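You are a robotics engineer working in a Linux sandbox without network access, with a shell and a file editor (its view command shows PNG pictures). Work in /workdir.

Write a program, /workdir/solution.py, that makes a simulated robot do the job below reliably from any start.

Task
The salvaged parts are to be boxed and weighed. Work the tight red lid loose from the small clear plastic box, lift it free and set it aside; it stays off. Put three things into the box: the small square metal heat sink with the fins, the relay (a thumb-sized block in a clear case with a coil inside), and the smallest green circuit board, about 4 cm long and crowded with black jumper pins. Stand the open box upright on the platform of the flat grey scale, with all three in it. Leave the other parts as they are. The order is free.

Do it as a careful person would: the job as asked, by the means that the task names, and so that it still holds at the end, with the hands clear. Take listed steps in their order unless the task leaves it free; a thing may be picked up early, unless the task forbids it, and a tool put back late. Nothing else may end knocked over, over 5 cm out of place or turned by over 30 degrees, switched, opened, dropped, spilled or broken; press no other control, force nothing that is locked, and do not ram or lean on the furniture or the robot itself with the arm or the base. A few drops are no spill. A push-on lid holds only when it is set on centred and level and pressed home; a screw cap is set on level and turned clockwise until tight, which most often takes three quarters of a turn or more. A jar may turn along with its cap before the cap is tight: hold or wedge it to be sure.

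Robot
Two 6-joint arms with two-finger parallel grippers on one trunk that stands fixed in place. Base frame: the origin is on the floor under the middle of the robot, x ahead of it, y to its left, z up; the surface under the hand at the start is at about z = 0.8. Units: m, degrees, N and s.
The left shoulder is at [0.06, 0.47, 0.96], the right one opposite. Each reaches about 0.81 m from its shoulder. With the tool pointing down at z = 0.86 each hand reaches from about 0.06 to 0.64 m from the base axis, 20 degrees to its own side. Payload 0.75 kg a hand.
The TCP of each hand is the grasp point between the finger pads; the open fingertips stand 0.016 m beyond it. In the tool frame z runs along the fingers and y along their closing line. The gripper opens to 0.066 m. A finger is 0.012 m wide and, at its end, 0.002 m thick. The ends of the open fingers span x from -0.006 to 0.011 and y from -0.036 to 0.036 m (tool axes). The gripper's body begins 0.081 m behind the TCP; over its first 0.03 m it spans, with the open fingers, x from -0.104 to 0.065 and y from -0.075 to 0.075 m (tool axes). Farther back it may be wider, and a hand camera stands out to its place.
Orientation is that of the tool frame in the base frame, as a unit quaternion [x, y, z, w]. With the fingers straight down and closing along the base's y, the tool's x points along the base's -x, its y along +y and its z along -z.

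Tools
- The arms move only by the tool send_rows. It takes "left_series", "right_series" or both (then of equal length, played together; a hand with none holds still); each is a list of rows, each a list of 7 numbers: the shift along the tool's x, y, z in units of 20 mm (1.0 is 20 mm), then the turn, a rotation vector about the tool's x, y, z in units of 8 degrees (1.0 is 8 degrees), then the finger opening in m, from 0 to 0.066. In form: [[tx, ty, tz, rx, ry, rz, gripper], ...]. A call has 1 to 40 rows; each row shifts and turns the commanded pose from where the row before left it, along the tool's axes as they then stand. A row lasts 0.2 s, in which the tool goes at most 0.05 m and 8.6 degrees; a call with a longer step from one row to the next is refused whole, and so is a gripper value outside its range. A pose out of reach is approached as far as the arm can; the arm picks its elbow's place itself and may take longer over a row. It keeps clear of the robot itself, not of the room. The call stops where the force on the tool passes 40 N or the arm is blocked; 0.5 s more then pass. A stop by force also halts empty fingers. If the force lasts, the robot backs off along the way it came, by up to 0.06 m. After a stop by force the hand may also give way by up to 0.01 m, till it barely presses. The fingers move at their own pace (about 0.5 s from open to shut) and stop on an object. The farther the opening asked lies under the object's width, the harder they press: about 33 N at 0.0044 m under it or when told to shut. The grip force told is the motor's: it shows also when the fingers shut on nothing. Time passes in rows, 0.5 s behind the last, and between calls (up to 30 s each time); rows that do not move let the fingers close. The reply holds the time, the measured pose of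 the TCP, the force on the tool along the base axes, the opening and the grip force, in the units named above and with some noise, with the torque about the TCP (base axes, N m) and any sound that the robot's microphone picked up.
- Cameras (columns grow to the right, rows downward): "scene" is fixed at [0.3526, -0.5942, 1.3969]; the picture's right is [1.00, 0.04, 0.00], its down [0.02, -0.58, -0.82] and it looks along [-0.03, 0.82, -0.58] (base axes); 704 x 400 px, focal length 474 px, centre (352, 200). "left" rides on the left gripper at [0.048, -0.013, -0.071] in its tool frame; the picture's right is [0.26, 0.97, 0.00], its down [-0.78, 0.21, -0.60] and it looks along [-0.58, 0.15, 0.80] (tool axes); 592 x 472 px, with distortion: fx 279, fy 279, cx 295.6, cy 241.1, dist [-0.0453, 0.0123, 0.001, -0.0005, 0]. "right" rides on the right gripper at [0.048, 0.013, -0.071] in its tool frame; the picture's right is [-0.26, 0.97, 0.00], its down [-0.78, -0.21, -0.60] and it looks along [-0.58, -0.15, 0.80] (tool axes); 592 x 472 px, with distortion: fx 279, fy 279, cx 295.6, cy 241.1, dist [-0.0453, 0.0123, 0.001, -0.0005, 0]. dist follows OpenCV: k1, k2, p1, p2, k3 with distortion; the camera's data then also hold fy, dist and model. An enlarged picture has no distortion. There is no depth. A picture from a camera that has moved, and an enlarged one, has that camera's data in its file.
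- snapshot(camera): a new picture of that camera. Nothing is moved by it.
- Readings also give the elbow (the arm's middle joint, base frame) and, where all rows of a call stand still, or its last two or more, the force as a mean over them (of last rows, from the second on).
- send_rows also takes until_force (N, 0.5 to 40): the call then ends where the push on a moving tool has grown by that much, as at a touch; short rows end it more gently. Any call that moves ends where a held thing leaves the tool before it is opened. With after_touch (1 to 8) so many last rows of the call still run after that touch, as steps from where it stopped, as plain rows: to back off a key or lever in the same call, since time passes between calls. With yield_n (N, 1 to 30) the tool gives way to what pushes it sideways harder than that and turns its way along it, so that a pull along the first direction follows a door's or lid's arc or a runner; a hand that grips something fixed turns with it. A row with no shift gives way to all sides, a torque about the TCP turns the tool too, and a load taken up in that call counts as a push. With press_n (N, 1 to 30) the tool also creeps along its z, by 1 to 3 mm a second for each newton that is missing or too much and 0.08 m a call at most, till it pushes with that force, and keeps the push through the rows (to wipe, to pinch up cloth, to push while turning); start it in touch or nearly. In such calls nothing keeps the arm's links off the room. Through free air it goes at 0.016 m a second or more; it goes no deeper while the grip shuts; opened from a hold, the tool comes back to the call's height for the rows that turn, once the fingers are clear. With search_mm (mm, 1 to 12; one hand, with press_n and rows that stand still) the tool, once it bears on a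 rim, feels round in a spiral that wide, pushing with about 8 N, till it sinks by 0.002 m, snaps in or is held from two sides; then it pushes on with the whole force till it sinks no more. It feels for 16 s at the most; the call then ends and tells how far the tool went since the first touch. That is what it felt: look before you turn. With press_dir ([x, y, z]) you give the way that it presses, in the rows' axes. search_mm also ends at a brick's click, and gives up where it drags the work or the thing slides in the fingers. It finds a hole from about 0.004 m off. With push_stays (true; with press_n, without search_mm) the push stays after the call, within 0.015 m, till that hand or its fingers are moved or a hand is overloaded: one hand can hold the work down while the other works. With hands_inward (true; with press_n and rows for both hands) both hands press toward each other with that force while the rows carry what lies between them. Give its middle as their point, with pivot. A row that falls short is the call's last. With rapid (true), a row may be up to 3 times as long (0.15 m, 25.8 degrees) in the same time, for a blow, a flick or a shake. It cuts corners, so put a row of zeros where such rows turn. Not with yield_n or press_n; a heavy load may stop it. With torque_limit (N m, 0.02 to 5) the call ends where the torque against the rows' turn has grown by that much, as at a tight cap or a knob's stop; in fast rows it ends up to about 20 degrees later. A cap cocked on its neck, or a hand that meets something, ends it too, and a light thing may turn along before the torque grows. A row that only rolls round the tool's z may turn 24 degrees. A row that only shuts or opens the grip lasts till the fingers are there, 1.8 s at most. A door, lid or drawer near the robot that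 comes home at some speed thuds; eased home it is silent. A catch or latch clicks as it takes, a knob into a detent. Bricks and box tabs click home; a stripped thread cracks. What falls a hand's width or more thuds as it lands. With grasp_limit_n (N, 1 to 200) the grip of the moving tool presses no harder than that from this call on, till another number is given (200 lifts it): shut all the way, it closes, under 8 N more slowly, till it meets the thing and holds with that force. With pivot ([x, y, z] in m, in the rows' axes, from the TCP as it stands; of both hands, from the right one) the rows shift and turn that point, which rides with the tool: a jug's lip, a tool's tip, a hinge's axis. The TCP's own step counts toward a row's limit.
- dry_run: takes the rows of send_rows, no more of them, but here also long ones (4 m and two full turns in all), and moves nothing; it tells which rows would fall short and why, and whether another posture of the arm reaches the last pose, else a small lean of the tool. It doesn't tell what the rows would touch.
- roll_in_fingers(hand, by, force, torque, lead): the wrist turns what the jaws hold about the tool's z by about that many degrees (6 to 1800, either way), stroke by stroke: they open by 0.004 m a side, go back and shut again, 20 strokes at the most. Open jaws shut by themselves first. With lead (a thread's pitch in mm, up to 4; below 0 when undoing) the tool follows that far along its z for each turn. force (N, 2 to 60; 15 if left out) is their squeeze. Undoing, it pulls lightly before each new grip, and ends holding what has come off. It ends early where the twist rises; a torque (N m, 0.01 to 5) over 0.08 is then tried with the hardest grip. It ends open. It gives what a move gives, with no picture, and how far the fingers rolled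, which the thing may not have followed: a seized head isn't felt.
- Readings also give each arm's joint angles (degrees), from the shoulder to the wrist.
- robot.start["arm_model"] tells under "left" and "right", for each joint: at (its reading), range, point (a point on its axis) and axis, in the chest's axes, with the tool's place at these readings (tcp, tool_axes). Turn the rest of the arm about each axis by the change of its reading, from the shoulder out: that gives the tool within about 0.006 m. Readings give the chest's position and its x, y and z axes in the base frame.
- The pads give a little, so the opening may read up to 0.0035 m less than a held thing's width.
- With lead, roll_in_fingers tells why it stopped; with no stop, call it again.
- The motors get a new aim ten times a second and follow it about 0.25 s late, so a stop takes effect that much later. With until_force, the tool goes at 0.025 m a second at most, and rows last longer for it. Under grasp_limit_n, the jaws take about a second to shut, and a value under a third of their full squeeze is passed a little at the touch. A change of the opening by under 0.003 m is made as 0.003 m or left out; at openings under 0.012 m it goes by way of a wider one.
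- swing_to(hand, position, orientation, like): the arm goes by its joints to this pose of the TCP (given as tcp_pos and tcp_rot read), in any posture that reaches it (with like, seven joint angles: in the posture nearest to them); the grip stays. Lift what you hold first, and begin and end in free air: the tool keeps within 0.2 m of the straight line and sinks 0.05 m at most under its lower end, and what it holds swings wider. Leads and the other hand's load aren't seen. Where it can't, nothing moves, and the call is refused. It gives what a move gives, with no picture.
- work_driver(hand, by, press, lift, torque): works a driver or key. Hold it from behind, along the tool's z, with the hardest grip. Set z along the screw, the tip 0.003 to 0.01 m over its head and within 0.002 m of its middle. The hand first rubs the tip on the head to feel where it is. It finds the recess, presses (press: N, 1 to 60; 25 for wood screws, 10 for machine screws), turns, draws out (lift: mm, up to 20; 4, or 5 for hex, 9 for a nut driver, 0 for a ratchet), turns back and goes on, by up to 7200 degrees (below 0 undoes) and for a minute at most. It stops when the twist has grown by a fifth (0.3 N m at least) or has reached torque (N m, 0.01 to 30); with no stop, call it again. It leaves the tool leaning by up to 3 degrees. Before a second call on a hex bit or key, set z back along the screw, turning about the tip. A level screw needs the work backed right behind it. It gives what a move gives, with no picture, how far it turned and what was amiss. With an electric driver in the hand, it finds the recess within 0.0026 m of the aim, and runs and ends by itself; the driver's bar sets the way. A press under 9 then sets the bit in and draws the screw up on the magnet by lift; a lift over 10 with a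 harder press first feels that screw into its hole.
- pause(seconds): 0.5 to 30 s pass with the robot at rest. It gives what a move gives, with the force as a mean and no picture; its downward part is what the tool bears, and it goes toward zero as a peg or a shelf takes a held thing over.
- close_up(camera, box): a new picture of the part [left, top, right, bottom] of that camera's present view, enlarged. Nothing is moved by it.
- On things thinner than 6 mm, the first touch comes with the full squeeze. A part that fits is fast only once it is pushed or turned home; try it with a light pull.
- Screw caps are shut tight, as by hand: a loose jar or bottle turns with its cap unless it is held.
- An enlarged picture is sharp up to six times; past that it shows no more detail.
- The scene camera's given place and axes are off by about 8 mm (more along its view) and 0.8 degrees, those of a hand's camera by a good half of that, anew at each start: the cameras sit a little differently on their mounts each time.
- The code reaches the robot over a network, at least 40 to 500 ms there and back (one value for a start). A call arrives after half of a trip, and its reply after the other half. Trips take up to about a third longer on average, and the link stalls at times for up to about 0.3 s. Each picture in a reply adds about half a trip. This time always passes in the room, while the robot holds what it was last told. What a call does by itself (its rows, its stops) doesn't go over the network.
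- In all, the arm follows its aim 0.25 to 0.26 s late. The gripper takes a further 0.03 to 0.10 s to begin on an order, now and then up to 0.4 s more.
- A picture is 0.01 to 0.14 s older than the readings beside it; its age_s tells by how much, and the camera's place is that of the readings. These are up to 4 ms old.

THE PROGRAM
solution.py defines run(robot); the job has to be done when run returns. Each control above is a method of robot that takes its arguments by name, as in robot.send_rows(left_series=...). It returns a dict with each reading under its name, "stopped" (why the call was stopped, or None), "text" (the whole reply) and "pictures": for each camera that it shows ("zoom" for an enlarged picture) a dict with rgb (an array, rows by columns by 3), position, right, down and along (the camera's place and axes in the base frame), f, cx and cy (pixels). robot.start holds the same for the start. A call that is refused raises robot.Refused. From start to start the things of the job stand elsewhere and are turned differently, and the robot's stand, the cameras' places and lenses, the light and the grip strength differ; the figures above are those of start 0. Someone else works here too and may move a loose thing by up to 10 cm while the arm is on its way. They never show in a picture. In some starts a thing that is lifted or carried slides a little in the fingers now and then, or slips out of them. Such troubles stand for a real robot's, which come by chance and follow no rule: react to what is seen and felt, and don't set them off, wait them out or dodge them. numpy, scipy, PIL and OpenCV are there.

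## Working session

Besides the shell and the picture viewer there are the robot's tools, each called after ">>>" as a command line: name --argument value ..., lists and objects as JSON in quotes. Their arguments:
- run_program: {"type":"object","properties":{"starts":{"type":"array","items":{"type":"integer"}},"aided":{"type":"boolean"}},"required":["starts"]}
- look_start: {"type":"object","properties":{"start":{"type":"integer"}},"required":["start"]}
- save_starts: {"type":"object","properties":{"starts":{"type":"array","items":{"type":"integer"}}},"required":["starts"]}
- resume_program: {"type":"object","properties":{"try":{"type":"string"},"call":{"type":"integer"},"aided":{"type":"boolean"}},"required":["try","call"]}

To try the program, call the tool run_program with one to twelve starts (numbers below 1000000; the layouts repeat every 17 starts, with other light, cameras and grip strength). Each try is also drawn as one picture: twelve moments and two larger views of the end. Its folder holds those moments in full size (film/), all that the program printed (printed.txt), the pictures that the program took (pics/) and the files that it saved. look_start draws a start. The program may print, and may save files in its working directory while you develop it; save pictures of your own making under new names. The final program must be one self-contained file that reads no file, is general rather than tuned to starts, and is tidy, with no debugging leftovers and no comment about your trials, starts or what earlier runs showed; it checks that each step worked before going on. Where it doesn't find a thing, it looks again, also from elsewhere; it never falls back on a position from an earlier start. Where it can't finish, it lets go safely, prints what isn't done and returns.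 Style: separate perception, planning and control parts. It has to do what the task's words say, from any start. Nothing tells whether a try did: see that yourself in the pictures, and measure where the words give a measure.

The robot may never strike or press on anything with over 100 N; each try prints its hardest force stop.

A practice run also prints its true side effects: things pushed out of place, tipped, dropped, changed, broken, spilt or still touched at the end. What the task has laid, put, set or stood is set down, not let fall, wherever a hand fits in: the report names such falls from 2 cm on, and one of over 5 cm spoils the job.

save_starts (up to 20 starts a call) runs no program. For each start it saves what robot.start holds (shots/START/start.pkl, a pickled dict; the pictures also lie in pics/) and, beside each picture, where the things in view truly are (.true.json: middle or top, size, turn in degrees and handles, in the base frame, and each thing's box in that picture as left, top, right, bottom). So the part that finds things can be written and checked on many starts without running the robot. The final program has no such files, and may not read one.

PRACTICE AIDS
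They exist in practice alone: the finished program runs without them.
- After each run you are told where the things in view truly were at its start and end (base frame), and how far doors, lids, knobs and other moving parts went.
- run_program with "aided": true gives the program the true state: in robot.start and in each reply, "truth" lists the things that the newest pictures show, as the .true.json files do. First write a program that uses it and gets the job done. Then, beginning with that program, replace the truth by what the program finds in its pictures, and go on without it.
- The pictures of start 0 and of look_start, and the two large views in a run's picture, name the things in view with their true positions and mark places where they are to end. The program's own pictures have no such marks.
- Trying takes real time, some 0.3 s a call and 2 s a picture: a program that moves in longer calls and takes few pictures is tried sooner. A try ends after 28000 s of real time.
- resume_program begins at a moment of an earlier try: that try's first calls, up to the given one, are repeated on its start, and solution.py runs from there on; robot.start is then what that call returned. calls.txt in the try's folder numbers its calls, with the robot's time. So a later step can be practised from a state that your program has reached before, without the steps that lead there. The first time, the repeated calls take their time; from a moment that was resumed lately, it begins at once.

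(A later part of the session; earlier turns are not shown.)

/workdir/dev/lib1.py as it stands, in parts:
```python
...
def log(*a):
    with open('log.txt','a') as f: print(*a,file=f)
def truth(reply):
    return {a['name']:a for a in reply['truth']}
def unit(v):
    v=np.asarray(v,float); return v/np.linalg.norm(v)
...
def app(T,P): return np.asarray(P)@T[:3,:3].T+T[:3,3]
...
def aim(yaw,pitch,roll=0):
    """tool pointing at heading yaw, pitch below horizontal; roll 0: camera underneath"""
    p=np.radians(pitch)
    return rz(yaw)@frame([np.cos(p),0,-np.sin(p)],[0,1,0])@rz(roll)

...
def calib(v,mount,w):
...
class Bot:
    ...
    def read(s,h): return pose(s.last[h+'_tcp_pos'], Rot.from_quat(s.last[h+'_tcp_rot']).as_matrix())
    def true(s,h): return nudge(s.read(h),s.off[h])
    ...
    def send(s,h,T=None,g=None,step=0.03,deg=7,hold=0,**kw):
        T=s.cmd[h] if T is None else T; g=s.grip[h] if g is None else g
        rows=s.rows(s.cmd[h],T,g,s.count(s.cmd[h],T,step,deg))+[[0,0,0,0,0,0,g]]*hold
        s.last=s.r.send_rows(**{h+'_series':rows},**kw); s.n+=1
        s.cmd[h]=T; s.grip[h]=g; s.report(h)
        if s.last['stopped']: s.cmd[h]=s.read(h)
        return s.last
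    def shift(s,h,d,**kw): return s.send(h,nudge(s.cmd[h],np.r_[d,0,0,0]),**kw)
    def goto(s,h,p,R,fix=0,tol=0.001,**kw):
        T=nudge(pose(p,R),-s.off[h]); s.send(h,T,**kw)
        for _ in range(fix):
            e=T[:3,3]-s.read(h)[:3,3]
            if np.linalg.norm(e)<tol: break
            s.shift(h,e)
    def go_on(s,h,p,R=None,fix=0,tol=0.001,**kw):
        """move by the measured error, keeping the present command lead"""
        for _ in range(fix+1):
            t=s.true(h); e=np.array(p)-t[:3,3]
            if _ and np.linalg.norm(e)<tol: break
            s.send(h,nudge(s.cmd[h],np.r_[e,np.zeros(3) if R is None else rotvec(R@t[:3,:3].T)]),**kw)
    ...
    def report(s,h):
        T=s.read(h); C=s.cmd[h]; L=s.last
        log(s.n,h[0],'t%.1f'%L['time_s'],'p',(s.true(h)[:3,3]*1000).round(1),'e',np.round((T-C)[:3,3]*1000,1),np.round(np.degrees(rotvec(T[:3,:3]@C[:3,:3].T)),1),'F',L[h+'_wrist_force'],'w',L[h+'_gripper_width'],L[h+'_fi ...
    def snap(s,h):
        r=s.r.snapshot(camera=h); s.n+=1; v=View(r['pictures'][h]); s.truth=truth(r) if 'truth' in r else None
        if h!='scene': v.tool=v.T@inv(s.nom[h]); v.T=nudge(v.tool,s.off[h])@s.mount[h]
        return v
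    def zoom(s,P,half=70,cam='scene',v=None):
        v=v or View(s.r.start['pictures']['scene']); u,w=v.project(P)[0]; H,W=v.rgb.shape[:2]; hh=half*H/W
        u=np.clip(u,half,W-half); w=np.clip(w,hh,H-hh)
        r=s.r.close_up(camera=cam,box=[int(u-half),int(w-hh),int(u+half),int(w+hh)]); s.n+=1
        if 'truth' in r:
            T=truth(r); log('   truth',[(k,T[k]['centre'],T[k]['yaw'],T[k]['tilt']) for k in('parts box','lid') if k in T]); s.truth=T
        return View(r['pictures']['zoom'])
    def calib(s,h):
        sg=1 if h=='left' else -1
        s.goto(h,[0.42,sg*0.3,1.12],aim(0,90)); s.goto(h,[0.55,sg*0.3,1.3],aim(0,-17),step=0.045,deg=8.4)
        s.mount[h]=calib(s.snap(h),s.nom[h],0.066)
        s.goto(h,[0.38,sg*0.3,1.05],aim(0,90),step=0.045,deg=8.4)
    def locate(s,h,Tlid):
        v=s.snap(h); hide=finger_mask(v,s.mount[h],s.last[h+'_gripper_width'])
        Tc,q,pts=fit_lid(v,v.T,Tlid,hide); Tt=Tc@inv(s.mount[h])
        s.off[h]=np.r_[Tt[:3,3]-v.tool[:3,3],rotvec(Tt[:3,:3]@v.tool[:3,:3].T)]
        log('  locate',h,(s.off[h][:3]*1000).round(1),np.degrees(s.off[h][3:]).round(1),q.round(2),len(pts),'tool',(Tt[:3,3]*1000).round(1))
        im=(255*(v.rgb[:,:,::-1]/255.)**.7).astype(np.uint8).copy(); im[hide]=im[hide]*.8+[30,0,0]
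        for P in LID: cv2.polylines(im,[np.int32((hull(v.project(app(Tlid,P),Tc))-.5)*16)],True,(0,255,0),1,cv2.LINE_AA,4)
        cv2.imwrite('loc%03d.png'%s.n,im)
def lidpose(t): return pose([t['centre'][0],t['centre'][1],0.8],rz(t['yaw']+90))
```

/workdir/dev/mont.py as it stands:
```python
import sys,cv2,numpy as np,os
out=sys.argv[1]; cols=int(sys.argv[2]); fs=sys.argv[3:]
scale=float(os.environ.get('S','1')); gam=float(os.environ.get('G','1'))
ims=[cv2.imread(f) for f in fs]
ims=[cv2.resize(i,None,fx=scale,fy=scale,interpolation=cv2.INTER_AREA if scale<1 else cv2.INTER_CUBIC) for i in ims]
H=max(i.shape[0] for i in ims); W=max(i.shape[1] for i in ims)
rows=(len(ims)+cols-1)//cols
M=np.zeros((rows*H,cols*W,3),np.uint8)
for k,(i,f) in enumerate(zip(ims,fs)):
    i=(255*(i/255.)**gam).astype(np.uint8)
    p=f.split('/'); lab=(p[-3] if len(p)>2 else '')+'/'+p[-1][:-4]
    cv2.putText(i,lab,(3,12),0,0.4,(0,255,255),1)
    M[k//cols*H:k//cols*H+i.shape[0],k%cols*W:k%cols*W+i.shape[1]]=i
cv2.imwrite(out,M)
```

View /workdir/dev/a.png

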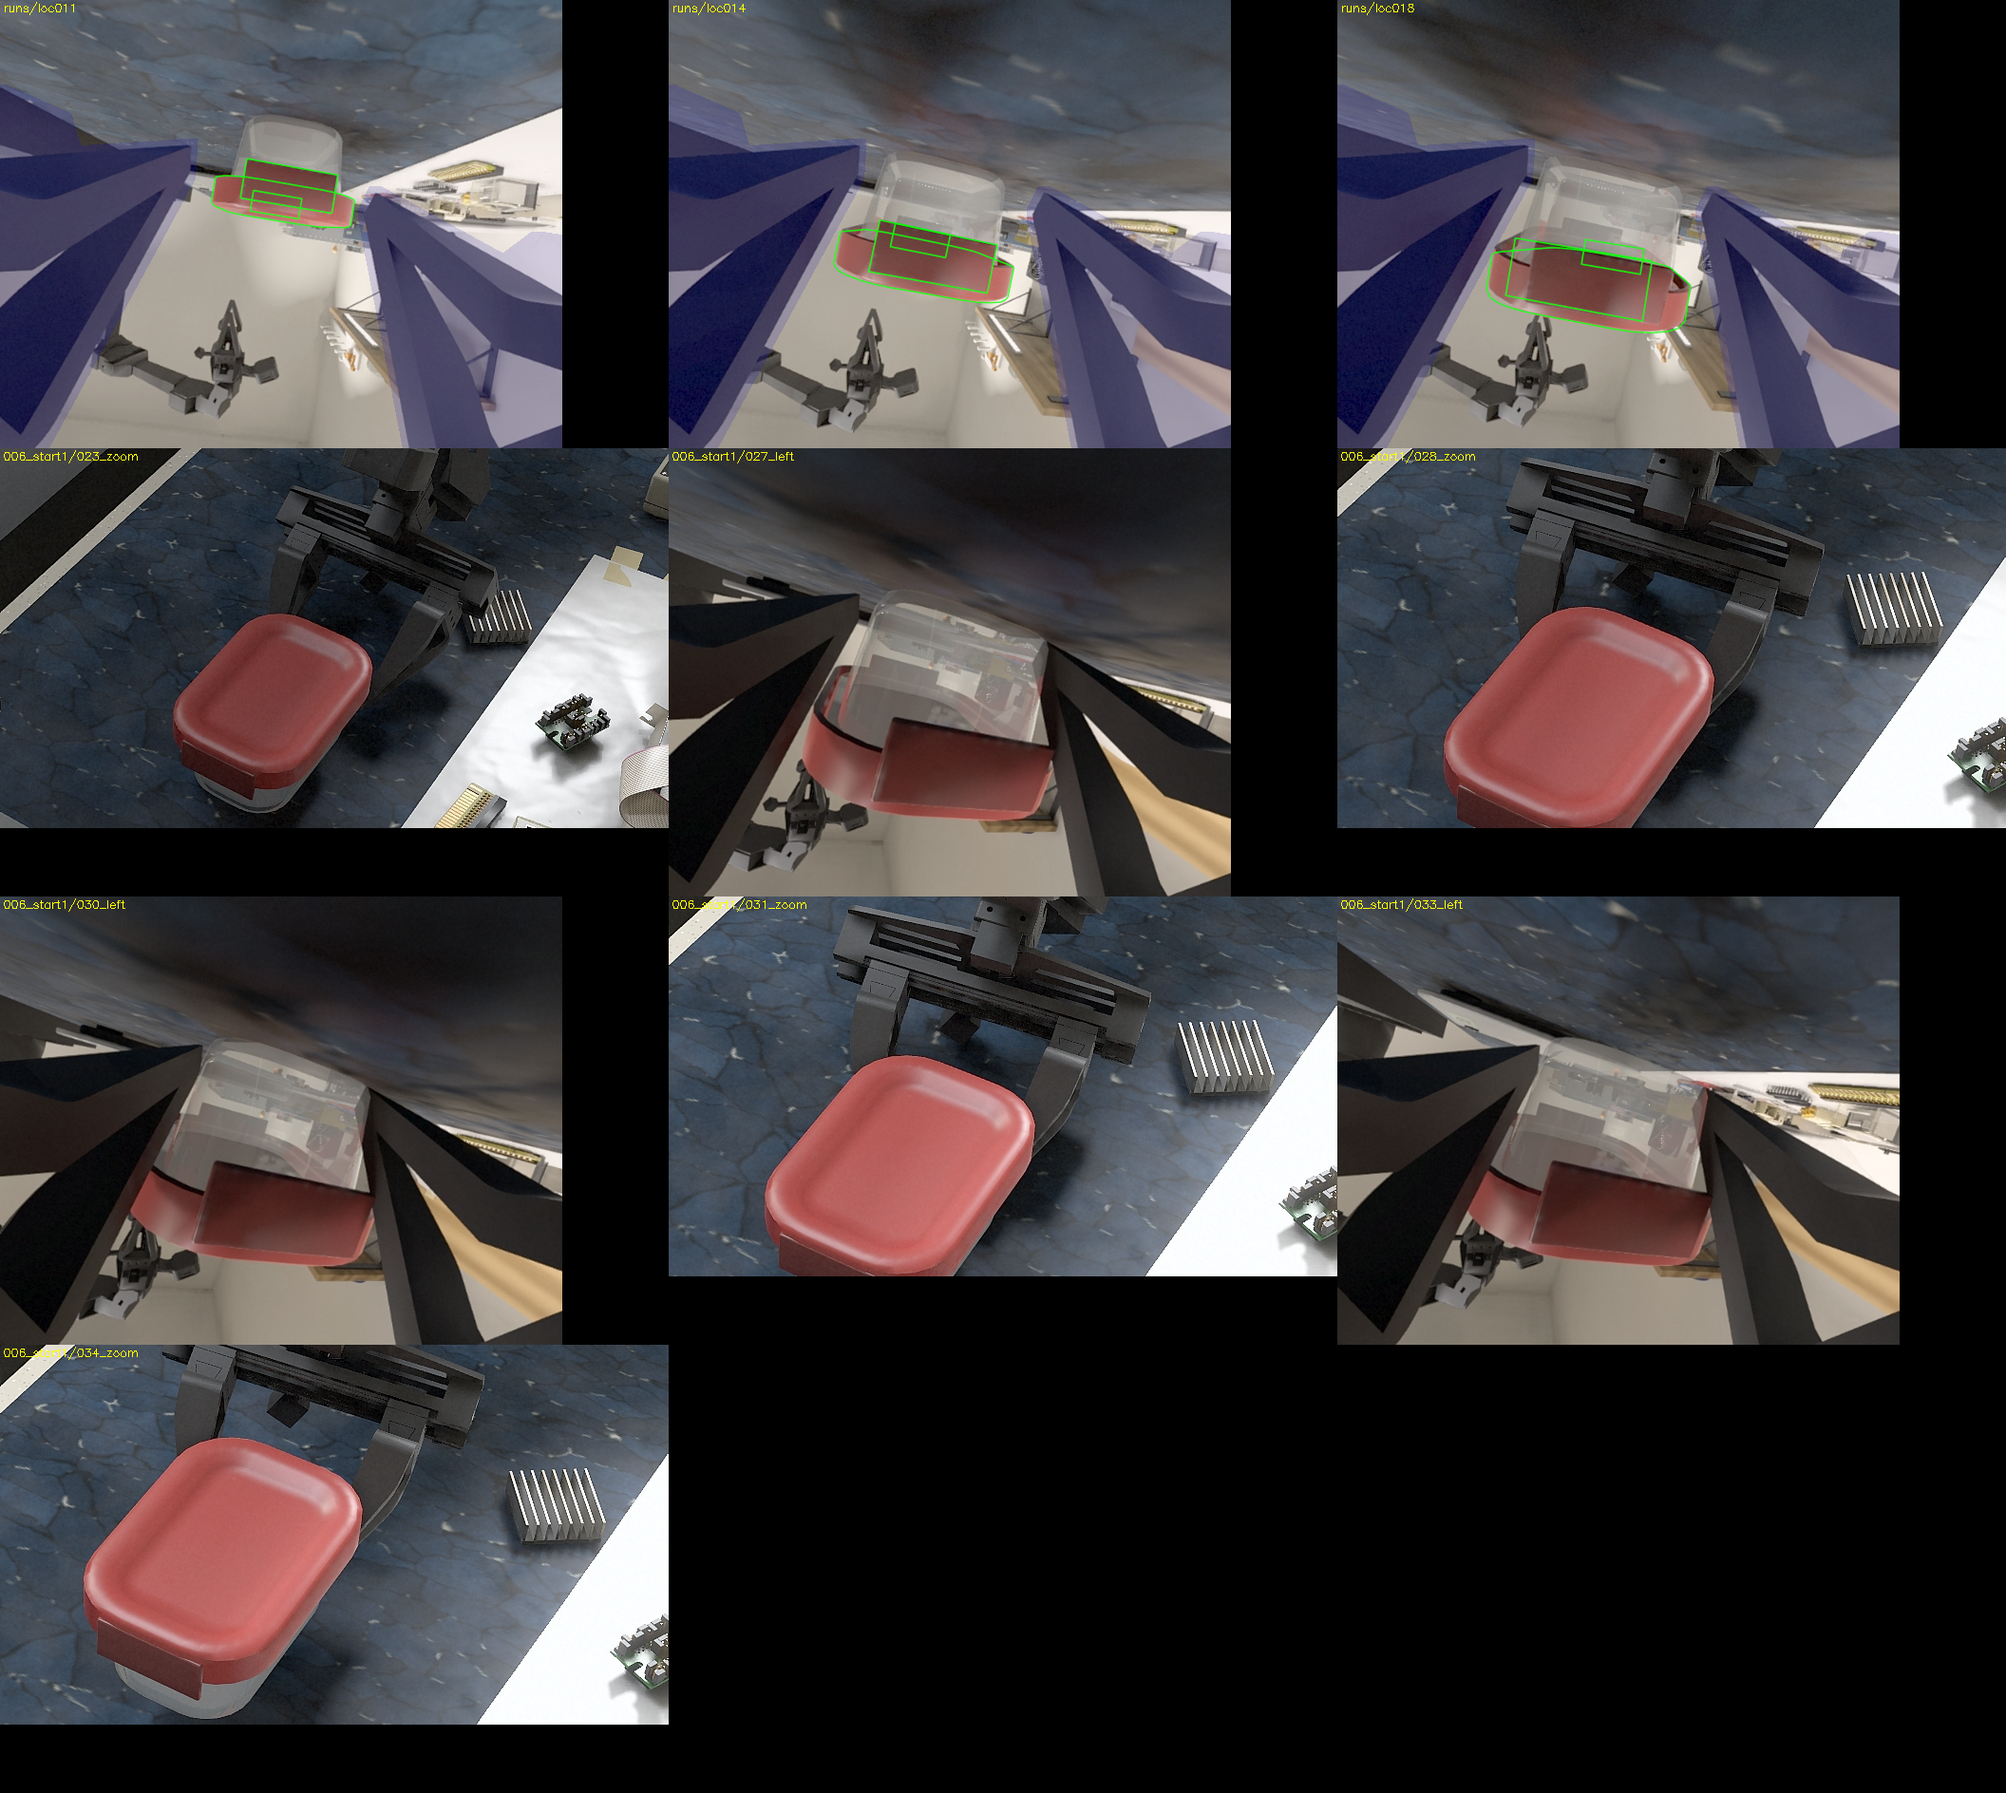

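```bash
cd /workdir; D=runs/006_start1; python3 - <<'E'
import cv2,numpy as np
ims=[]
for n in('027','030','033'):
    i=cv2.imread(f'/workdir/runs/006_start1/pics/{n}_left.png')[120:400,110:450]
    ims.append(cv2.resize((255*(i/255.)**.6).astype(np.uint8),None,fx=1.8,fy=1.8,interpolation=cv2.INTER_CUBIC))
cv2.imwrite('/workdir/dev/a.png',np.hstack(ims))
E
```

```text
(no output)
```

View /workdir/dev/a.png

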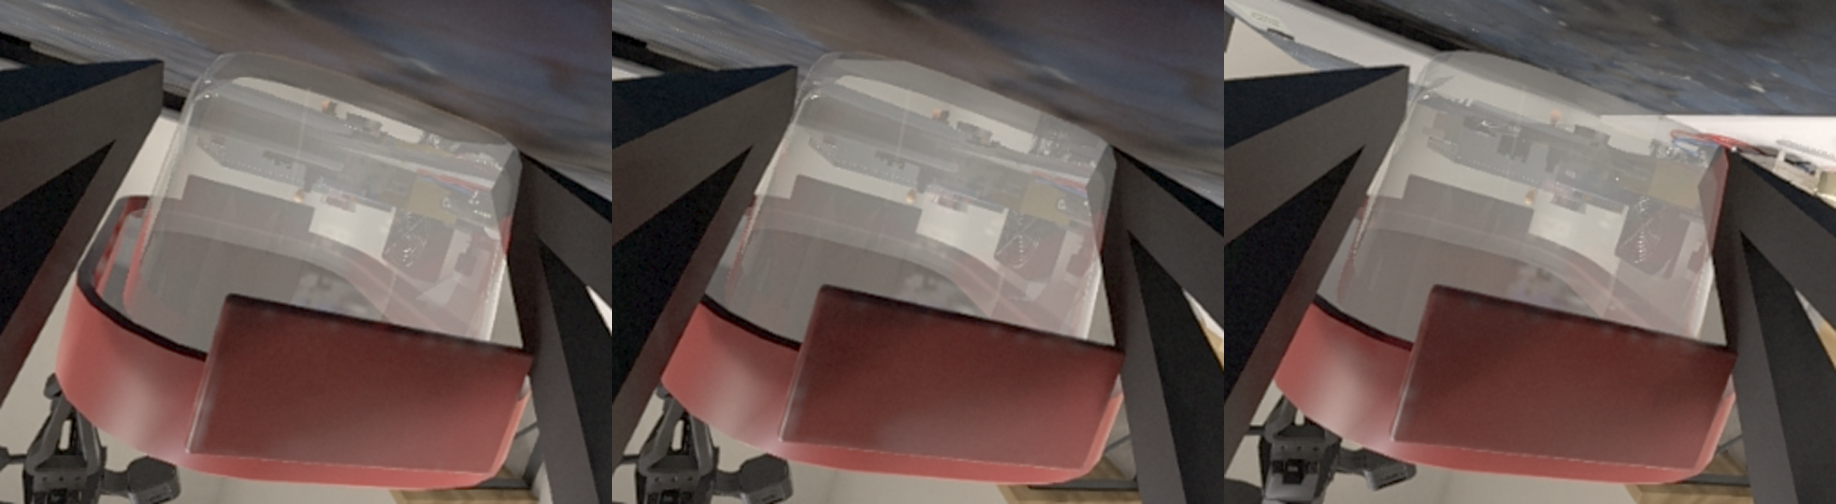

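```bash
cd /workdir; python3 - <<'E'
s=open('dev/lib1.py').read()
s=s.replace("""'q',[int(a) for a in np.delete(L[h+'_joint angles'],2)],""","""'q',[int(a) for a in np.delete(L[h+'_joint angles'],2)] if VERB else '',tr(L),""")
s=s.replace("def unit(v):","""VERB=False
def tr(r):
    T=truth(r) if 'truth' in r else {}
    return ' '.join('%s[%d %d %d y%d t%d]'%(k[-3:],*np.round(np.array(T[k]['centre'])*1000),T[k]['yaw'],T[k]['tilt']) for k in('parts box','lid') if k in T)
def unit(v):""")
s=s.replace("log('   truth',[(k,T[k]['centre'],T[k]['yaw'],T[k]['tilt']) for k in('parts box','lid') if k in T])","log('   truth',tr(r))")
open('dev/lib1.py','w').write(s)
E
cat > dev/e2.py <<'E'
def run(robot):
    b=Bot(robot); T=truth(robot.start); L=lidpose(T['lid']); c=L[:3,3]
    b.calib('left')
    b.goto('right',[0.3,-0.3,1.1],aim(0,90))
    h='left'; R=aim(-90,35)
    b.goto(h,c+[0,0.16,0.14],aim(-90,60))
    b.goto(h,c+[0,0.11,0.06],R); b.locate(h,L)
    b.goto(h,c+[0,0.085,0.045],R,fix=1); b.locate(h,L)
    b.go_on(h,c+[0,0.075,0.023],R,fix=1)
    b.zoom(c+[0,0.07,0.04],110)
    b.go_on(h,c+[0,0.047,0.023],R,fix=1,step=0.01); b.snap(h)
    b.zoom(c+[0,0.0,0.04],80)
    b.send(h,g=0.0,hold=4); b.snap(h)
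    b.zoom(c+[0,0.0,0.04],80)
    b.shift(h,[0,0,0.02],step=0.01)
    b.shift(h,[0,0,0.02],step=0.01); b.snap(h)
    b.zoom(c+[0,0.0,0.04],80)
    for i in range(3): b.send(h,hold=5)
    b.snap(h)
    b.zoom(c+[0,0.0,0.04],80)
    b.shift(h,[0,0,-0.04],step=0.01)
    b.send(h,g=0.066,hold=3)
    b.shift(h,[0,0.05,0.01],step=0.01)
E
cat dev/lib1.py dev/e2.py > solution.py
```

```text
(no output)
```

>>> run_program --starts '[1]' --aided true

```text
start 1: the program ran to its end; ended at 36 s after 33 calls; force stops 0; side effects: none; picture: runs/007_start1/film.png
truly, at the start (base frame, m): parts box middle [0.42, 0.03, 0.826], turned -90.0 degrees; heat sink middle [0.489, 0.22, 0.807], turned 37.0 degrees; jumper board middle [0.573, 0.151, 0.811], turned -113.0 degrees; clear relay middle [0.598, 0.042, 0.812], turned -83.0 degrees; parts scale pan top [0.398, -0.2, 0.818], turned -90.0 degrees; lid middle [0.42, 0.03, 0.851], turned -90.0 degrees; parts scale middle [0.38, -0.2, 0.809], turned -90.0 degrees; parts scale tare button middle [0.294, -0.255, 0.819], slid to -0.0 (shut 0.0, open 0.002); edge connector adapter middle [0.55, 0.051, 0.804], turned -95.0 degrees; 20-pin memory chip marked 006 middle [0.554, 0.0, 0.805], turned -102.0 degrees; 20-pin memory chip marked 005 middle [0.564, -0.001, 0.805], turned -112.0 degrees; 16-pin memory chip middle [0.578, -0.004, 0.805], turned -98.0 degrees; printer port bracket middle [0.627, 0.128, 0.813], turned -82.0 degrees; tin signal modulator middle [0.578, -0.093, 0.813], turned -98.0 degrees; slot cover middle [0.597, -0.028, 0.805], turned -59.0 degrees; nylon plug middle [0.618, -0.005, 0.808], turned -66.0 degrees
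truly, at the end (base frame, m): parts box middle [0.421, 0.017, 0.826], turned -89.0 degrees; heat sink middle [0.489, 0.22, 0.807], turned 37.0 degrees; jumper board middle [0.573, 0.151, 0.811], turned -113.0 degrees; clear relay middle [0.598, 0.042, 0.812], turned -83.0 degrees; parts scale pan top [0.398, -0.2, 0.818], turned -90.0 degrees; lid middle [0.423, 0.021, 0.862], turned -87.0 degrees; edge connector adapter middle [0.55, 0.051, 0.804], turned -95.0 degrees; 20-pin memory chip marked 006 middle [0.554, 0.0, 0.805], turned -102.0 degrees; 20-pin memory chip marked 005 middle [0.564, -0.001, 0.805], turned -112.0 degrees; 16-pin memory chip middle [0.578, -0.004, 0.805], turned -98.0 degrees; printer port bracket middle [0.627, 0.128, 0.813], turned -82.0 degrees; slot cover middle [0.597, -0.028, 0.805], turned -59.0 degrees; nylon plug middle [0.618, -0.005, 0.808], turned -66.0 degrees; ribbon cable middle [0.669, 0.114, 0.818], its own corners [[0.634, 0.149, 0.807], [0.64, 0.116, 0.806], [0.742, 0.062, 0.804], [0.754, 0.094, 0.805]], 73% lying open; small zip bag middle [0.617, -0.048, 0.803], turned -89.0 degrees; tin signal modulator middle [0.578, -0.093, 0.813], turned -98.0 degrees
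truly, parts that move: parts scale tare button slides from 0 (shut) to 2 (open) mm: -0 at the start, -0 to -0 on the way, -0 at the end; test socket lid turns from 0 (shut) to 105 (open) degrees: -0 at the start, -0 to -0 on the way, -0 at the end; cell contact slider slides from 0 (shut) to 7 (open) mm: 0 at the start, 0 to 0 on the way, 0 at the end
```

```bash
cd /workdir; D=$(ls -d runs/* | tail -1); tail -n +8 $D/log.txt; S=0.75 G=0.6 python3 dev/mont.py dev/a.png 4 $(ls $D/pics/*left.png | tail -n 4) $(ls $D/pics/*zoom.png | tail -n 4)
```

```text
  locate left [-7.  -4.6 -0.7] [ 1.6 -2.2 -4.5] [0.3  0.63] 131 tool [414.4 134.  865.9]
9 l t16.4 p [416.6 116.2 848.3] e [-3.4  1.2  3.3] [-0.1  0.2 -0.5] F [-12.0, 7.5, 6.0] w 0.066 0.0 q  box[420 30 826 y-90 t0] lid[420 30 851 y-90 t0] 
10 l t17.1 p [421.1 113.5 844.7] e [-2.2 -0.3  3. ] [-0.2  0.3 -0.2] F [-12.2, 7.0, 5.5] w 0.066 0.0 q  box[420 30 826 y-90 t0] lid[420 30 851 y-90 t0] 
  locate left [-7.5 -6.  -0.6] [ 1.1 -2.2 -3.3] [0.35 0.87] 146 tool [420.3 113.1 844.5]
12 l t18.1 p [420.3 106.2 824.3] e [-1.9  0.9  4.2] [-0.2  0.1  0. ] F [-11.2, 7.6, 7.1] w 0.066 0.1 q  box[420 30 826 y-90 t0] lid[420 30 851 y-90 t0] 
13 l t18.9 p [421.3 104.7 822.4] e [-0.7  0.7  3.6] [-0.1 -0.   0. ] F [-10.1, 5.5, 5.6] w 0.066 0.0 q  box[420 30 826 y-90 t0] lid[420 30 851 y-90 t0] 
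   truth box[420 30 826 y-90 t0] lid[420 30 851 y-90 t0]
15 l t20.2 p [418.9  77.6 823.4] e [-1.8  1.3  4. ] [-0.1  0.  -0.1] F [-11.2, 8.8, 5.4] w 0.066 0.0 q  box[420 30 826 y-90 t0] lid[420 30 851 y-90 t0] 
16 l t21.0 p [419.9  76.3 822.5] e [-1.9  0.6  3.5] [-0.   0.1 -0.3] F [-12.2, 8.5, 5.6] w 0.066 0.0 q  box[420 30 826 y-90 t0] lid[420 30 851 y-90 t0] 
   truth box[420 30 826 y-90 t0] lid[420 30 851 y-90 t0]
19 l t23.0 p [420.6  75.4 822.3] e [-1.2 -0.3  3.3] [-0.3  0.1 -0.1] F [-8.8, 6.6, 5.0] w 0.0435 25.9 q  box[422 19 826 y-88 t0] lid[423 19 852 y-88 t1]  heard: pop
   truth box[422 19 826 y-88 t0] lid[423 19 852 y-88 t1]
22 l t24.4 p [418.5  77.3 823.1] e [ -3.3   1.6 -15.9] [ 0.8  1.4 -0. ] F [7.1, -4.1, -10.3] w 0.0435 26.4 q  box[421 20 827 y-88 t1] lid[422 20 852 y-88 t2] 
23 l t25.5 p [419.6  77.2 843.2] e [ -2.2   1.5 -15.8] [0.9 1.3 0.1] F [8.3, -6.5, -10.6] w 0.0435 26.2 q  box[420 19 831 y-88 t0] lid[423 20 873 y-88 t2] 
   truth box[420 19 831 y-88 t1] lid[423 20 873 y-88 t2]
26 l t27.5 p [419.4  77.2 843.6] e [ -2.4   1.5 -15.4] [0.9 1.3 0.1] F [8.7, -5.6, -9.9] w 0.0435 25.7 q  box[420 19 831 y-88 t2] lid[423 20 873 y-88 t2] 
27 l t29.3 p [419.3  76.9 844.2] e [ -2.5   1.2 -14.8] [0.8 1.2 0.1] F [7.6, -4.7, -9.2] w 0.0435 25.4 q  box[420 19 831 y-88 t2] lid[423 20 873 y-88 t2] 
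28 l t31.0 p [419.2  76.8 844.6] e [ -2.6   1.1 -14.4] [0.8 1.2 0.1] F [6.5, -4.7, -9.5] w 0.0435 25.8 q  box[420 19 831 y-88 t2] lid[423 20 874 y-88 t2] 
   truth box[420 19 831 y-88 t2] lid[422 20 874 y-88 t2]
31 l t32.8 p [421.1  74.  827.2] e [-0.7 -1.7  8.2] [-0.6 -0.1  0. ] F [-7.2, 6.7, 7.2] w 0.0435 25.9 q  box[421 17 826 y-89 t0] lid[423 20 865 y-88 t8] 
32 l t34.4 p [420.9  74.3 824.2] e [-0.9 -1.4  5.2] [-0.5 -0.   0.1] F [-6.7, 5.1, 4.9] w 0.0656 0.1 q  box[421 17 826 y-89 t0] lid[423 21 862 y-87 t11] 
33 l t36.2 p [419.7 122.1 819.7] e [-2.1 -3.6 -9.3] [ 0.3  0.8 -0.1] F [11.3, -7.9, -9.8] w 0.0656 0.0 q  box[421 17 826 y-89 t0] lid[423 21 862 y-87 t11] 
```

View /workdir/dev/a.png

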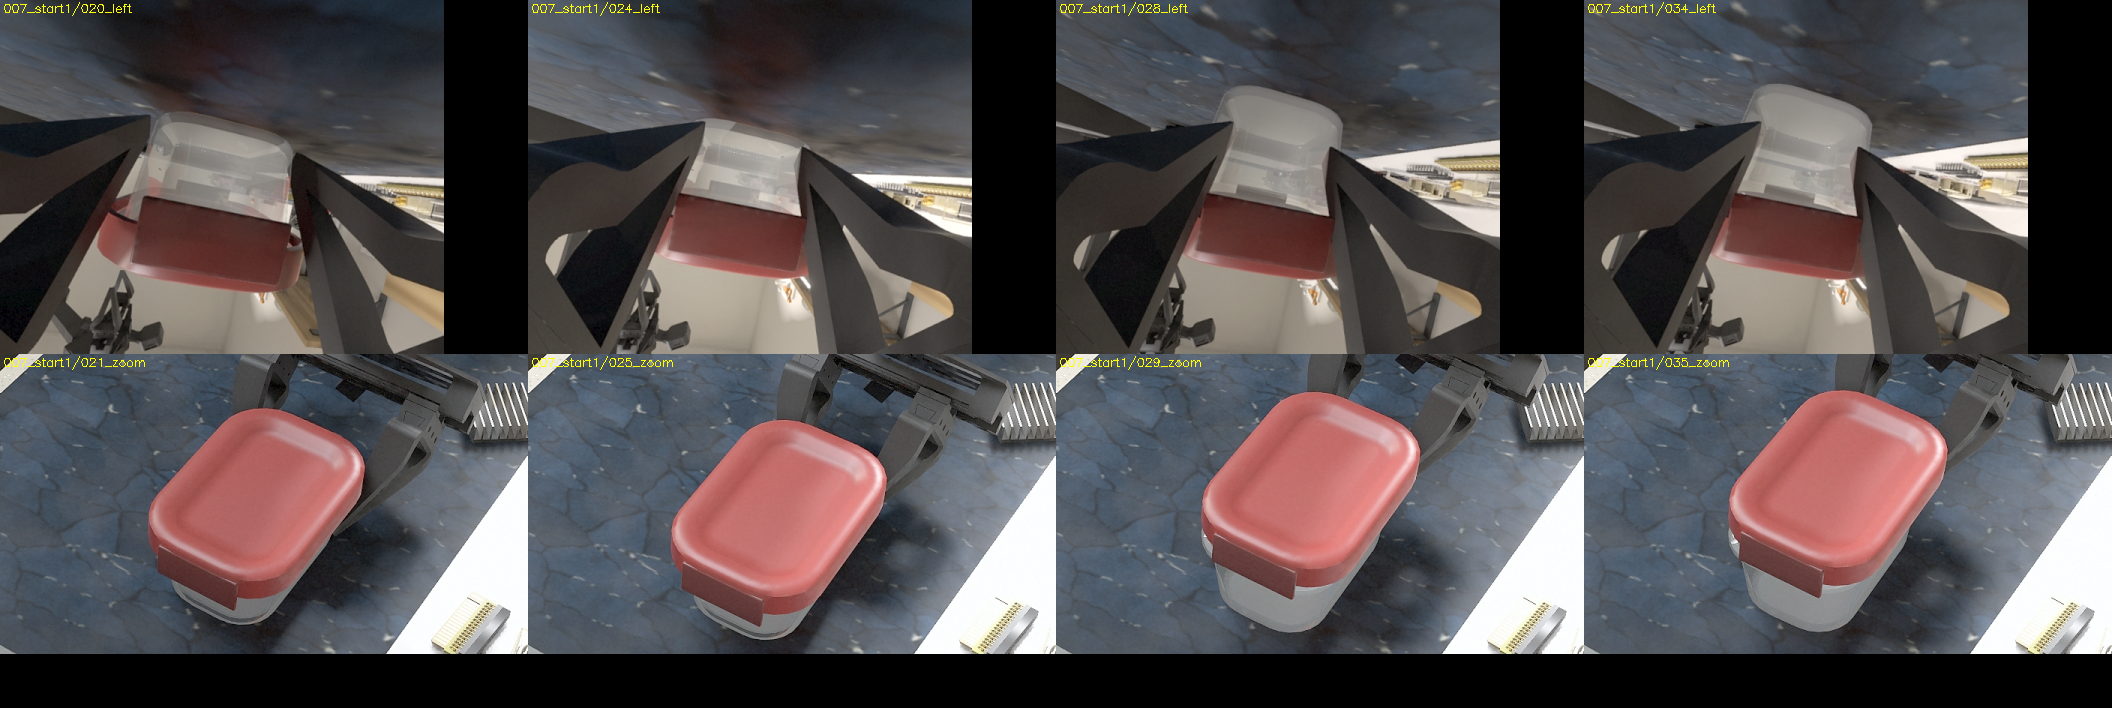

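```bash
cd /workdir; cat > dev/e2.py <<'E'
def run(robot):
    b=Bot(robot); T=truth(robot.start); L=lidpose(T['lid']); c=L[:3,3]
    b.calib('left')
    b.goto('right',[0.3,-0.3,1.1],aim(0,90))
    h='left'
    def tips():
        t=b.true(h); T=truth(b.last); cc=np.array(T['lid']['centre'])*[1,1,0]+[0,0,.8]
        log('     tips rel lid A',((app(t,[.0102,0,.0183])-cc)*1000).round(1),'B',((app(t,[.0004,0,.0174])-cc)*1000).round(1))
    R=aim(-45,80)
    b.goto(h,c+[-0.02,0.02,0.17],R); b.locate(h,L)
    b.goto(h,c+[0,0.0,0.13],R); b.locate(h,L)
    for p in ([0,0],[0,0.056],[0,0.045],[-0.037,0],[-0.027,0]):
        b.goto(h,c+[p[0],p[1],0.10],R,g=0.0); 
        b.go_on(h,c+[p[0]+0.002,p[1]-0.002,0.088],R)
        b.shift(h,[0,0,-0.025],step=0.003,until_force=6); tips()
    b.goto(h,c+[0,0.05,0.14],R,g=0.066)
    R=aim(-90,35)
    b.goto(h,c+[0,0.16,0.14],aim(-90,60))
    b.goto(h,c+[0,0.11,0.06],R); b.locate(h,L)
    b.go_on(h,c+[0,0.095,0.048],R,fix=1); b.locate(h,L)
    b.send(h,g=0,hold=3)
    b.go_on(h,c+[0,0.074,0.048],R,step=0.005); tips()
    b.go_on(h,c+[0,0.07,0.048],R,step=0.005); tips()
    b.go_on(h,c+[0,0.085,0.04],R,step=0.005)
    b.go_on(h,c+[0,0.08,0.023],R,step=0.005,fix=1)
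    b.go_on(h,c+[0,0.05,0.023],R,step=0.005); tips()
    b.go_on(h,c+[0,0.045,0.023],R,step=0.005); tips()
    b.send(h,g=0.03,hold=3)
    b.go_on(h,c+[0,0.04,0.023],R,step=0.005); tips()
    b.send(h,g=0.045,hold=3)
    b.go_on(h,c+[0,0.03,0.023],R,step=0.005); tips()
    b.send(h,g=0.056,hold=3)
    b.go_on(h,c+[0,0.02,0.023],R,step=0.005); tips()
    b.send(h,g=0.066,hold=3)
    b.go_on(h,c+[0,0.005,0.023],R,step=0.005); tips()
    b.snap(h)
E
cat dev/lib1.py dev/e2.py > solution.py
```

```text
(no output)
```

>>> run_program --starts '[0]' --aided true

```text
start 0: the program ran to its end; ended at 66 s after 48 calls; force stops 0; side effects: parts box is still touched; picture: runs/008_start0/film.png
truly, at the start (base frame, m): parts box middle [0.42, 0.13, 0.826], turned -90.0 degrees; heat sink middle [0.467, 0.363, 0.807], turned 131.0 degrees; jumper board middle [0.552, 0.258, 0.811], turned 176.0 degrees; clear relay middle [0.598, 0.142, 0.812], turned -83.0 degrees; parts scale pan top [0.398, -0.1, 0.818], turned -90.0 degrees; parts scale tare button middle [0.294, -0.155, 0.819], slid to -0.0 (shut 0.0, open 0.002); parts scale middle [0.38, -0.1, 0.809], turned -90.0 degrees; lid middle [0.42, 0.13, 0.851], turned -90.0 degrees; tin signal modulator middle [0.578, 0.007, 0.813], turned -98.0 degrees; red wire middle [0.581, -0.017, 0.803]; 20-pin memory chip marked 006 middle [0.554, 0.1, 0.805], turned -102.0 degrees; orange wire middle [0.589, -0.016, 0.805]; blue wire middle [0.59, -0.031, 0.804]; 20-pin memory chip marked 005 middle [0.564, 0.099, 0.805], turned -112.0 degrees; black wire middle [0.601, -0.022, 0.807]; black wire middle [0.602, -0.034, 0.808]
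truly, at the end (base frame, m): parts box middle [0.417, 0.094, 0.826], turned -96.0 degrees; jumper board middle [0.552, 0.258, 0.811], turned 176.0 degrees; clear relay middle [0.598, 0.142, 0.812], turned -83.0 degrees; parts scale pan top [0.398, -0.1, 0.818], turned -90.0 degrees; lid middle [0.417, 0.094, 0.851], turned -96.0 degrees; edge connector adapter middle [0.55, 0.151, 0.804], turned -95.0 degrees; 20-pin memory chip marked 006 middle [0.554, 0.1, 0.805], turned -102.0 degrees; 20-pin memory chip marked 005 middle [0.564, 0.099, 0.805], turned -112.0 degrees; 16-pin memory chip middle [0.578, 0.096, 0.805], turned -98.0 degrees; slot cover middle [0.597, 0.072, 0.805], turned -59.0 degrees; nylon plug middle [0.618, 0.095, 0.808], turned -66.0 degrees; tin signal modulator middle [0.578, 0.007, 0.813], turned -98.0 degrees; small zip bag middle [0.617, 0.052, 0.803], turned -89.0 degrees; red wire middle [0.581, -0.017, 0.803]; orange wire middle [0.589, -0.016, 0.805]; printer port bracket middle [0.627, 0.228, 0.813], turned -82.0 degrees
truly, parts that move: parts scale tare button slides from 0 (shut) to 2 (open) mm: -0 at the start, -0 to -0 on the way, -0 at the end; chip tester power switch slides from 0 (shut) to 12 (open) mm: 0 at the start, 0 to 0 on the way, 0 at the end; cell contact slider slides from 0 (shut) to 7 (open) mm: 0 at the start, 0 to 0 on the way, 0 at the end
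```

```bash
cd /workdir; D=$(ls -d runs/* | tail -1); tail -n +6 $D/log.txt | grep -B1 -E "tips|locate" | grep -v '^--' | cut -c1-330
```

```text
6 l t13.1 p [400.4 154.1 971.1] e [0.4 4.1 1.1] [0.4 0.3 0.7] F [-11.4, 10.4, -2.8] w 0.066 0.2 q  box[420 130 826 y-90 t0] lid[420 130 851 y-90 t0] 
  locate left [ 1.5  3.7 -1.6] [ 2.8 -0.7  2.2] [0.27 0.59] 156 tool [402.4 157.3 969.2]
8 l t14.4 p [417.4 132.1 931.2] e [-2.6  2.1  1.2] [0.4 0.3 0.2] F [-12.6, 9.7, -1.6] w 0.066 0.1 q  box[420 130 826 y-90 t0] lid[420 130 851 y-90 t0] 
  locate left [ 3.2  3.6 -1.3] [2.6 0.3 1.8] [0.23 0.47] 177 tool [420.  131.9 931.1]
12 l t19.3 p [421.1 128.3 875.1] e [ 1.1  1.  17.3] [ 0.1 -0.2 -0.1] F [-5.2, 5.4, -1.3] w 0.0 25.9 q  box[420 130 826 y-90 t0] lid[420 130 851 y-90 t0] stopped in row 7 (left hand): the force on the tool changed by as much as was asked; the commanded pose now lies on the row's line, as far along as the tool got stopped in row 7
     tips rel lid A [-3.8  3.2 55.3] B [ 2.9 -3.5 57.9]
15 l t24.3 p [423.3 184.7 879.1] e [-0.1 -1.4  9.5] [-0.1 -0.1 -0.1] F [-5.3, 4.1, -1.8] w 0.0 25.8 q  box[419 131 827 y-90 t2] lid[419 131 853 y-90 t2] stopped in row 9 (left hand): the force on the tool changed by as much as was asked; the commanded pose now lies on the row's line, as far along as the tool got stopped in row 9
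     tips rel lid A [-0.2 58.2 59.1] B [ 6.5 51.5 62. ]
18 l t28.0 p [423.4 170.4 889.5] e [-0.5  2.2 17.9] [0.6 0.6 0.3] F [-6.7, 5.3, -3.5] w 0.0 26.6 q  box[420 130 826 y-90 t0] lid[420 130 851 y-90 t0] stopped in row 7 (left hand): the force on the tool changed by as much as was asked; the commanded pose now lies on the row's line, as far along as the tool got stopped in row 7 (l
     tips rel lid A [-1.3 45.2 69.7] B [ 5.4 38.5 72.3]
21 l t31.4 p [387.6 125.1 893.1] e [ 2.2 -1.1 21.5] [ 0.2 -0.1 -0.1] F [4.4, -4.6, 1.2] w 0.0 25.9 q  box[420 130 826 y-90 t0] lid[420 130 851 y-90 t0] stopped in row 4 (left hand): the force on the tool changed by as much as was asked; the commanded pose now lies on the row's line, as far along as the tool got stopped in row 4 
     tips rel lid A [-36.9  -0.3  73.2] B [-30.3  -7.   75.9]
24 l t35.0 p [395.4 128.8 886.9] e [-3.6  0.7 19. ] [-0.2 -0.2 -0.3] F [-6.0, 5.7, -3.4] w 0.0 25.4 q  box[420 130 826 y-90 t0] lid[420 130 851 y-90 t0] stopped in row 6 (left hand): the force on the tool changed by as much as was asked; the commanded pose now lies on the row's line, as far along as the tool got stopped in row 6
     tips rel lid A [-29.4   3.5  67.1] B [-22.7  -3.2  69.7]
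27 l t40.0 p [422.  237.2 870.2] e [ 2.  -2.8 10.2] [-0.2 -0.9 -0.1] F [2.7, -1.7, 3.7] w 0.066 0.0 q  box[420 130 826 y-90 t0] lid[420 130 851 y-90 t0] 
  locate left [-4.6 -6.3  3.3] [ 0.2  3.4 -2.1] [0.32 0.78] 134 tool [415.1 227.6 873.8]
30 l t42.1 p [420.  225.  846.4] e [ 2.7 -2.7 10.8] [-0.9 -0.6  0.1] F [3.2, 1.1, 3.1] w 0.066 0.0 q  box[420 130 826 y-90 t0] lid[420 130 851 y-90 t0] 
  locate left [-4.8 -8.9  3.5] [-0.8  3.  -0.9] [0.33 0.72] 134 tool [420.6 222.6 846.2]
33 l t45.8 p [417.8 205.1 847.4] e [ 0.2 -1.   8.7] [-0.6 -0.1  0.3] F [-10.5, 5.0, 4.1] w 0.0 22.4 q  box[420 127 826 y-90 t0] lid[420 127 851 y-90 t0] 
     tips rel lid A [-2.3 69.  28.6] B [-2.2 64.1 37.1]
34 l t46.9 p [419.8 200.3 847.7] e [-0.  -0.7  8.4] [-0.9  0.   0.3] F [-10.5, 4.9, 4.7] w 0.0 22.6 q  box[420 122 826 y-90 t0] lid[420 122 851 y-90 t0] 
     tips rel lid A [-0.2 69.1 28.9] B [-0.2 64.3 37.4]
38 l t52.8 p [415.3 182.3 819.7] e [ 0.1 -0.5  8.2] [-0.6 -0.3 -0.2] F [-10.1, 6.1, 5.3] w 0.0 22.8 q  box[420 116 826 y-90 t0] lid[420 116 851 y-90 t0] 
     tips rel lid A [-5.  57.3  0.8] B [-4.9 52.4  9.3]
39 l t54.0 p [420.7 174.  823.9] e [ 0.9 -1.4  9.2] [-0.6 -0.2  0.4] F [-10.5, 5.9, 5.7] w 0.0 22.8 q  box[420 107 826 y-90 t0] lid[420 107 851 y-90 t0] 
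     tips rel lid A [ 0.8 57.9  5.1] B [ 0.9 53.  13.6]
41 l t56.6 p [419.5 170.5 822.9] e [ 1.5 -1.2  9.3] [-0.6 -0.1  0.3] F [-10.8, 5.4, 5.4] w 0.0301 0.0 q  box[420 107 826 y-90 t0] lid[420 107 851 y-90 t0] 
     tips rel lid A [-0.5 54.4  4.1] B [-0.5 49.5 12.6]
43 l t59.4 p [420.4 160.4 822.6] e [ 2.3 -1.7  8.8] [-0.6 -0.2  0.6] F [-10.0, 5.3, 5.0] w 0.045 0.3 q  box[419 98 826 y-93 t0] lid[419 98 851 y-93 t0] 
     tips rel lid A [ 1.4 53.4  3.7] B [ 1.5 48.5 12.2]
45 l t62.3 p [419.1 151.1 823. ] e [ 1.5 -1.   8.4] [-0.3 -0.1  0.1] F [-9.8, 6.0, 5.0] w 0.0561 0.0 q  box[419 98 826 y-93 t0] lid[419 98 851 y-93 t0] 
     tips rel lid A [ 0.1 44.1  4.1] B [ 0.1 39.2 12.6]
47 l t65.4 p [419.2 136.6 823.4] e [ 1.5 -0.1  9. ] [-0.4 -0.4  0.2] F [-10.2, 6.2, 5.1] w 0.066 0.0 q  box[417 94 826 y-96 t0] lid[417 94 851 y-96 t0] 
     tips rel lid A [ 2.2 33.5  4.5] B [ 2.2 28.6 13.1]
```

```bash
cd /workdir; python3 - <<'E'
import cv2,numpy as np
ims=[]
for n in('020','024','034'):
    i=cv2.imread(f'/workdir/runs/007_start1/pics/{n}_left.png')[90:400,120:450]
    ims.append(cv2.resize((255*(i/255.)**.6).astype(np.uint8),None,fx=1.8,fy=1.8,interpolation=cv2.INTER_CUBIC))
cv2.imwrite('/workdir/dev/a.png',np.hstack(ims))
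i=cv2.imread('/workdir/runs/007_start1/film.png'); print(i.shape); cv2.imwrite('/workdir/dev/b.png',i[600:])
E
```

```text
(1000, 1280, 3)
```

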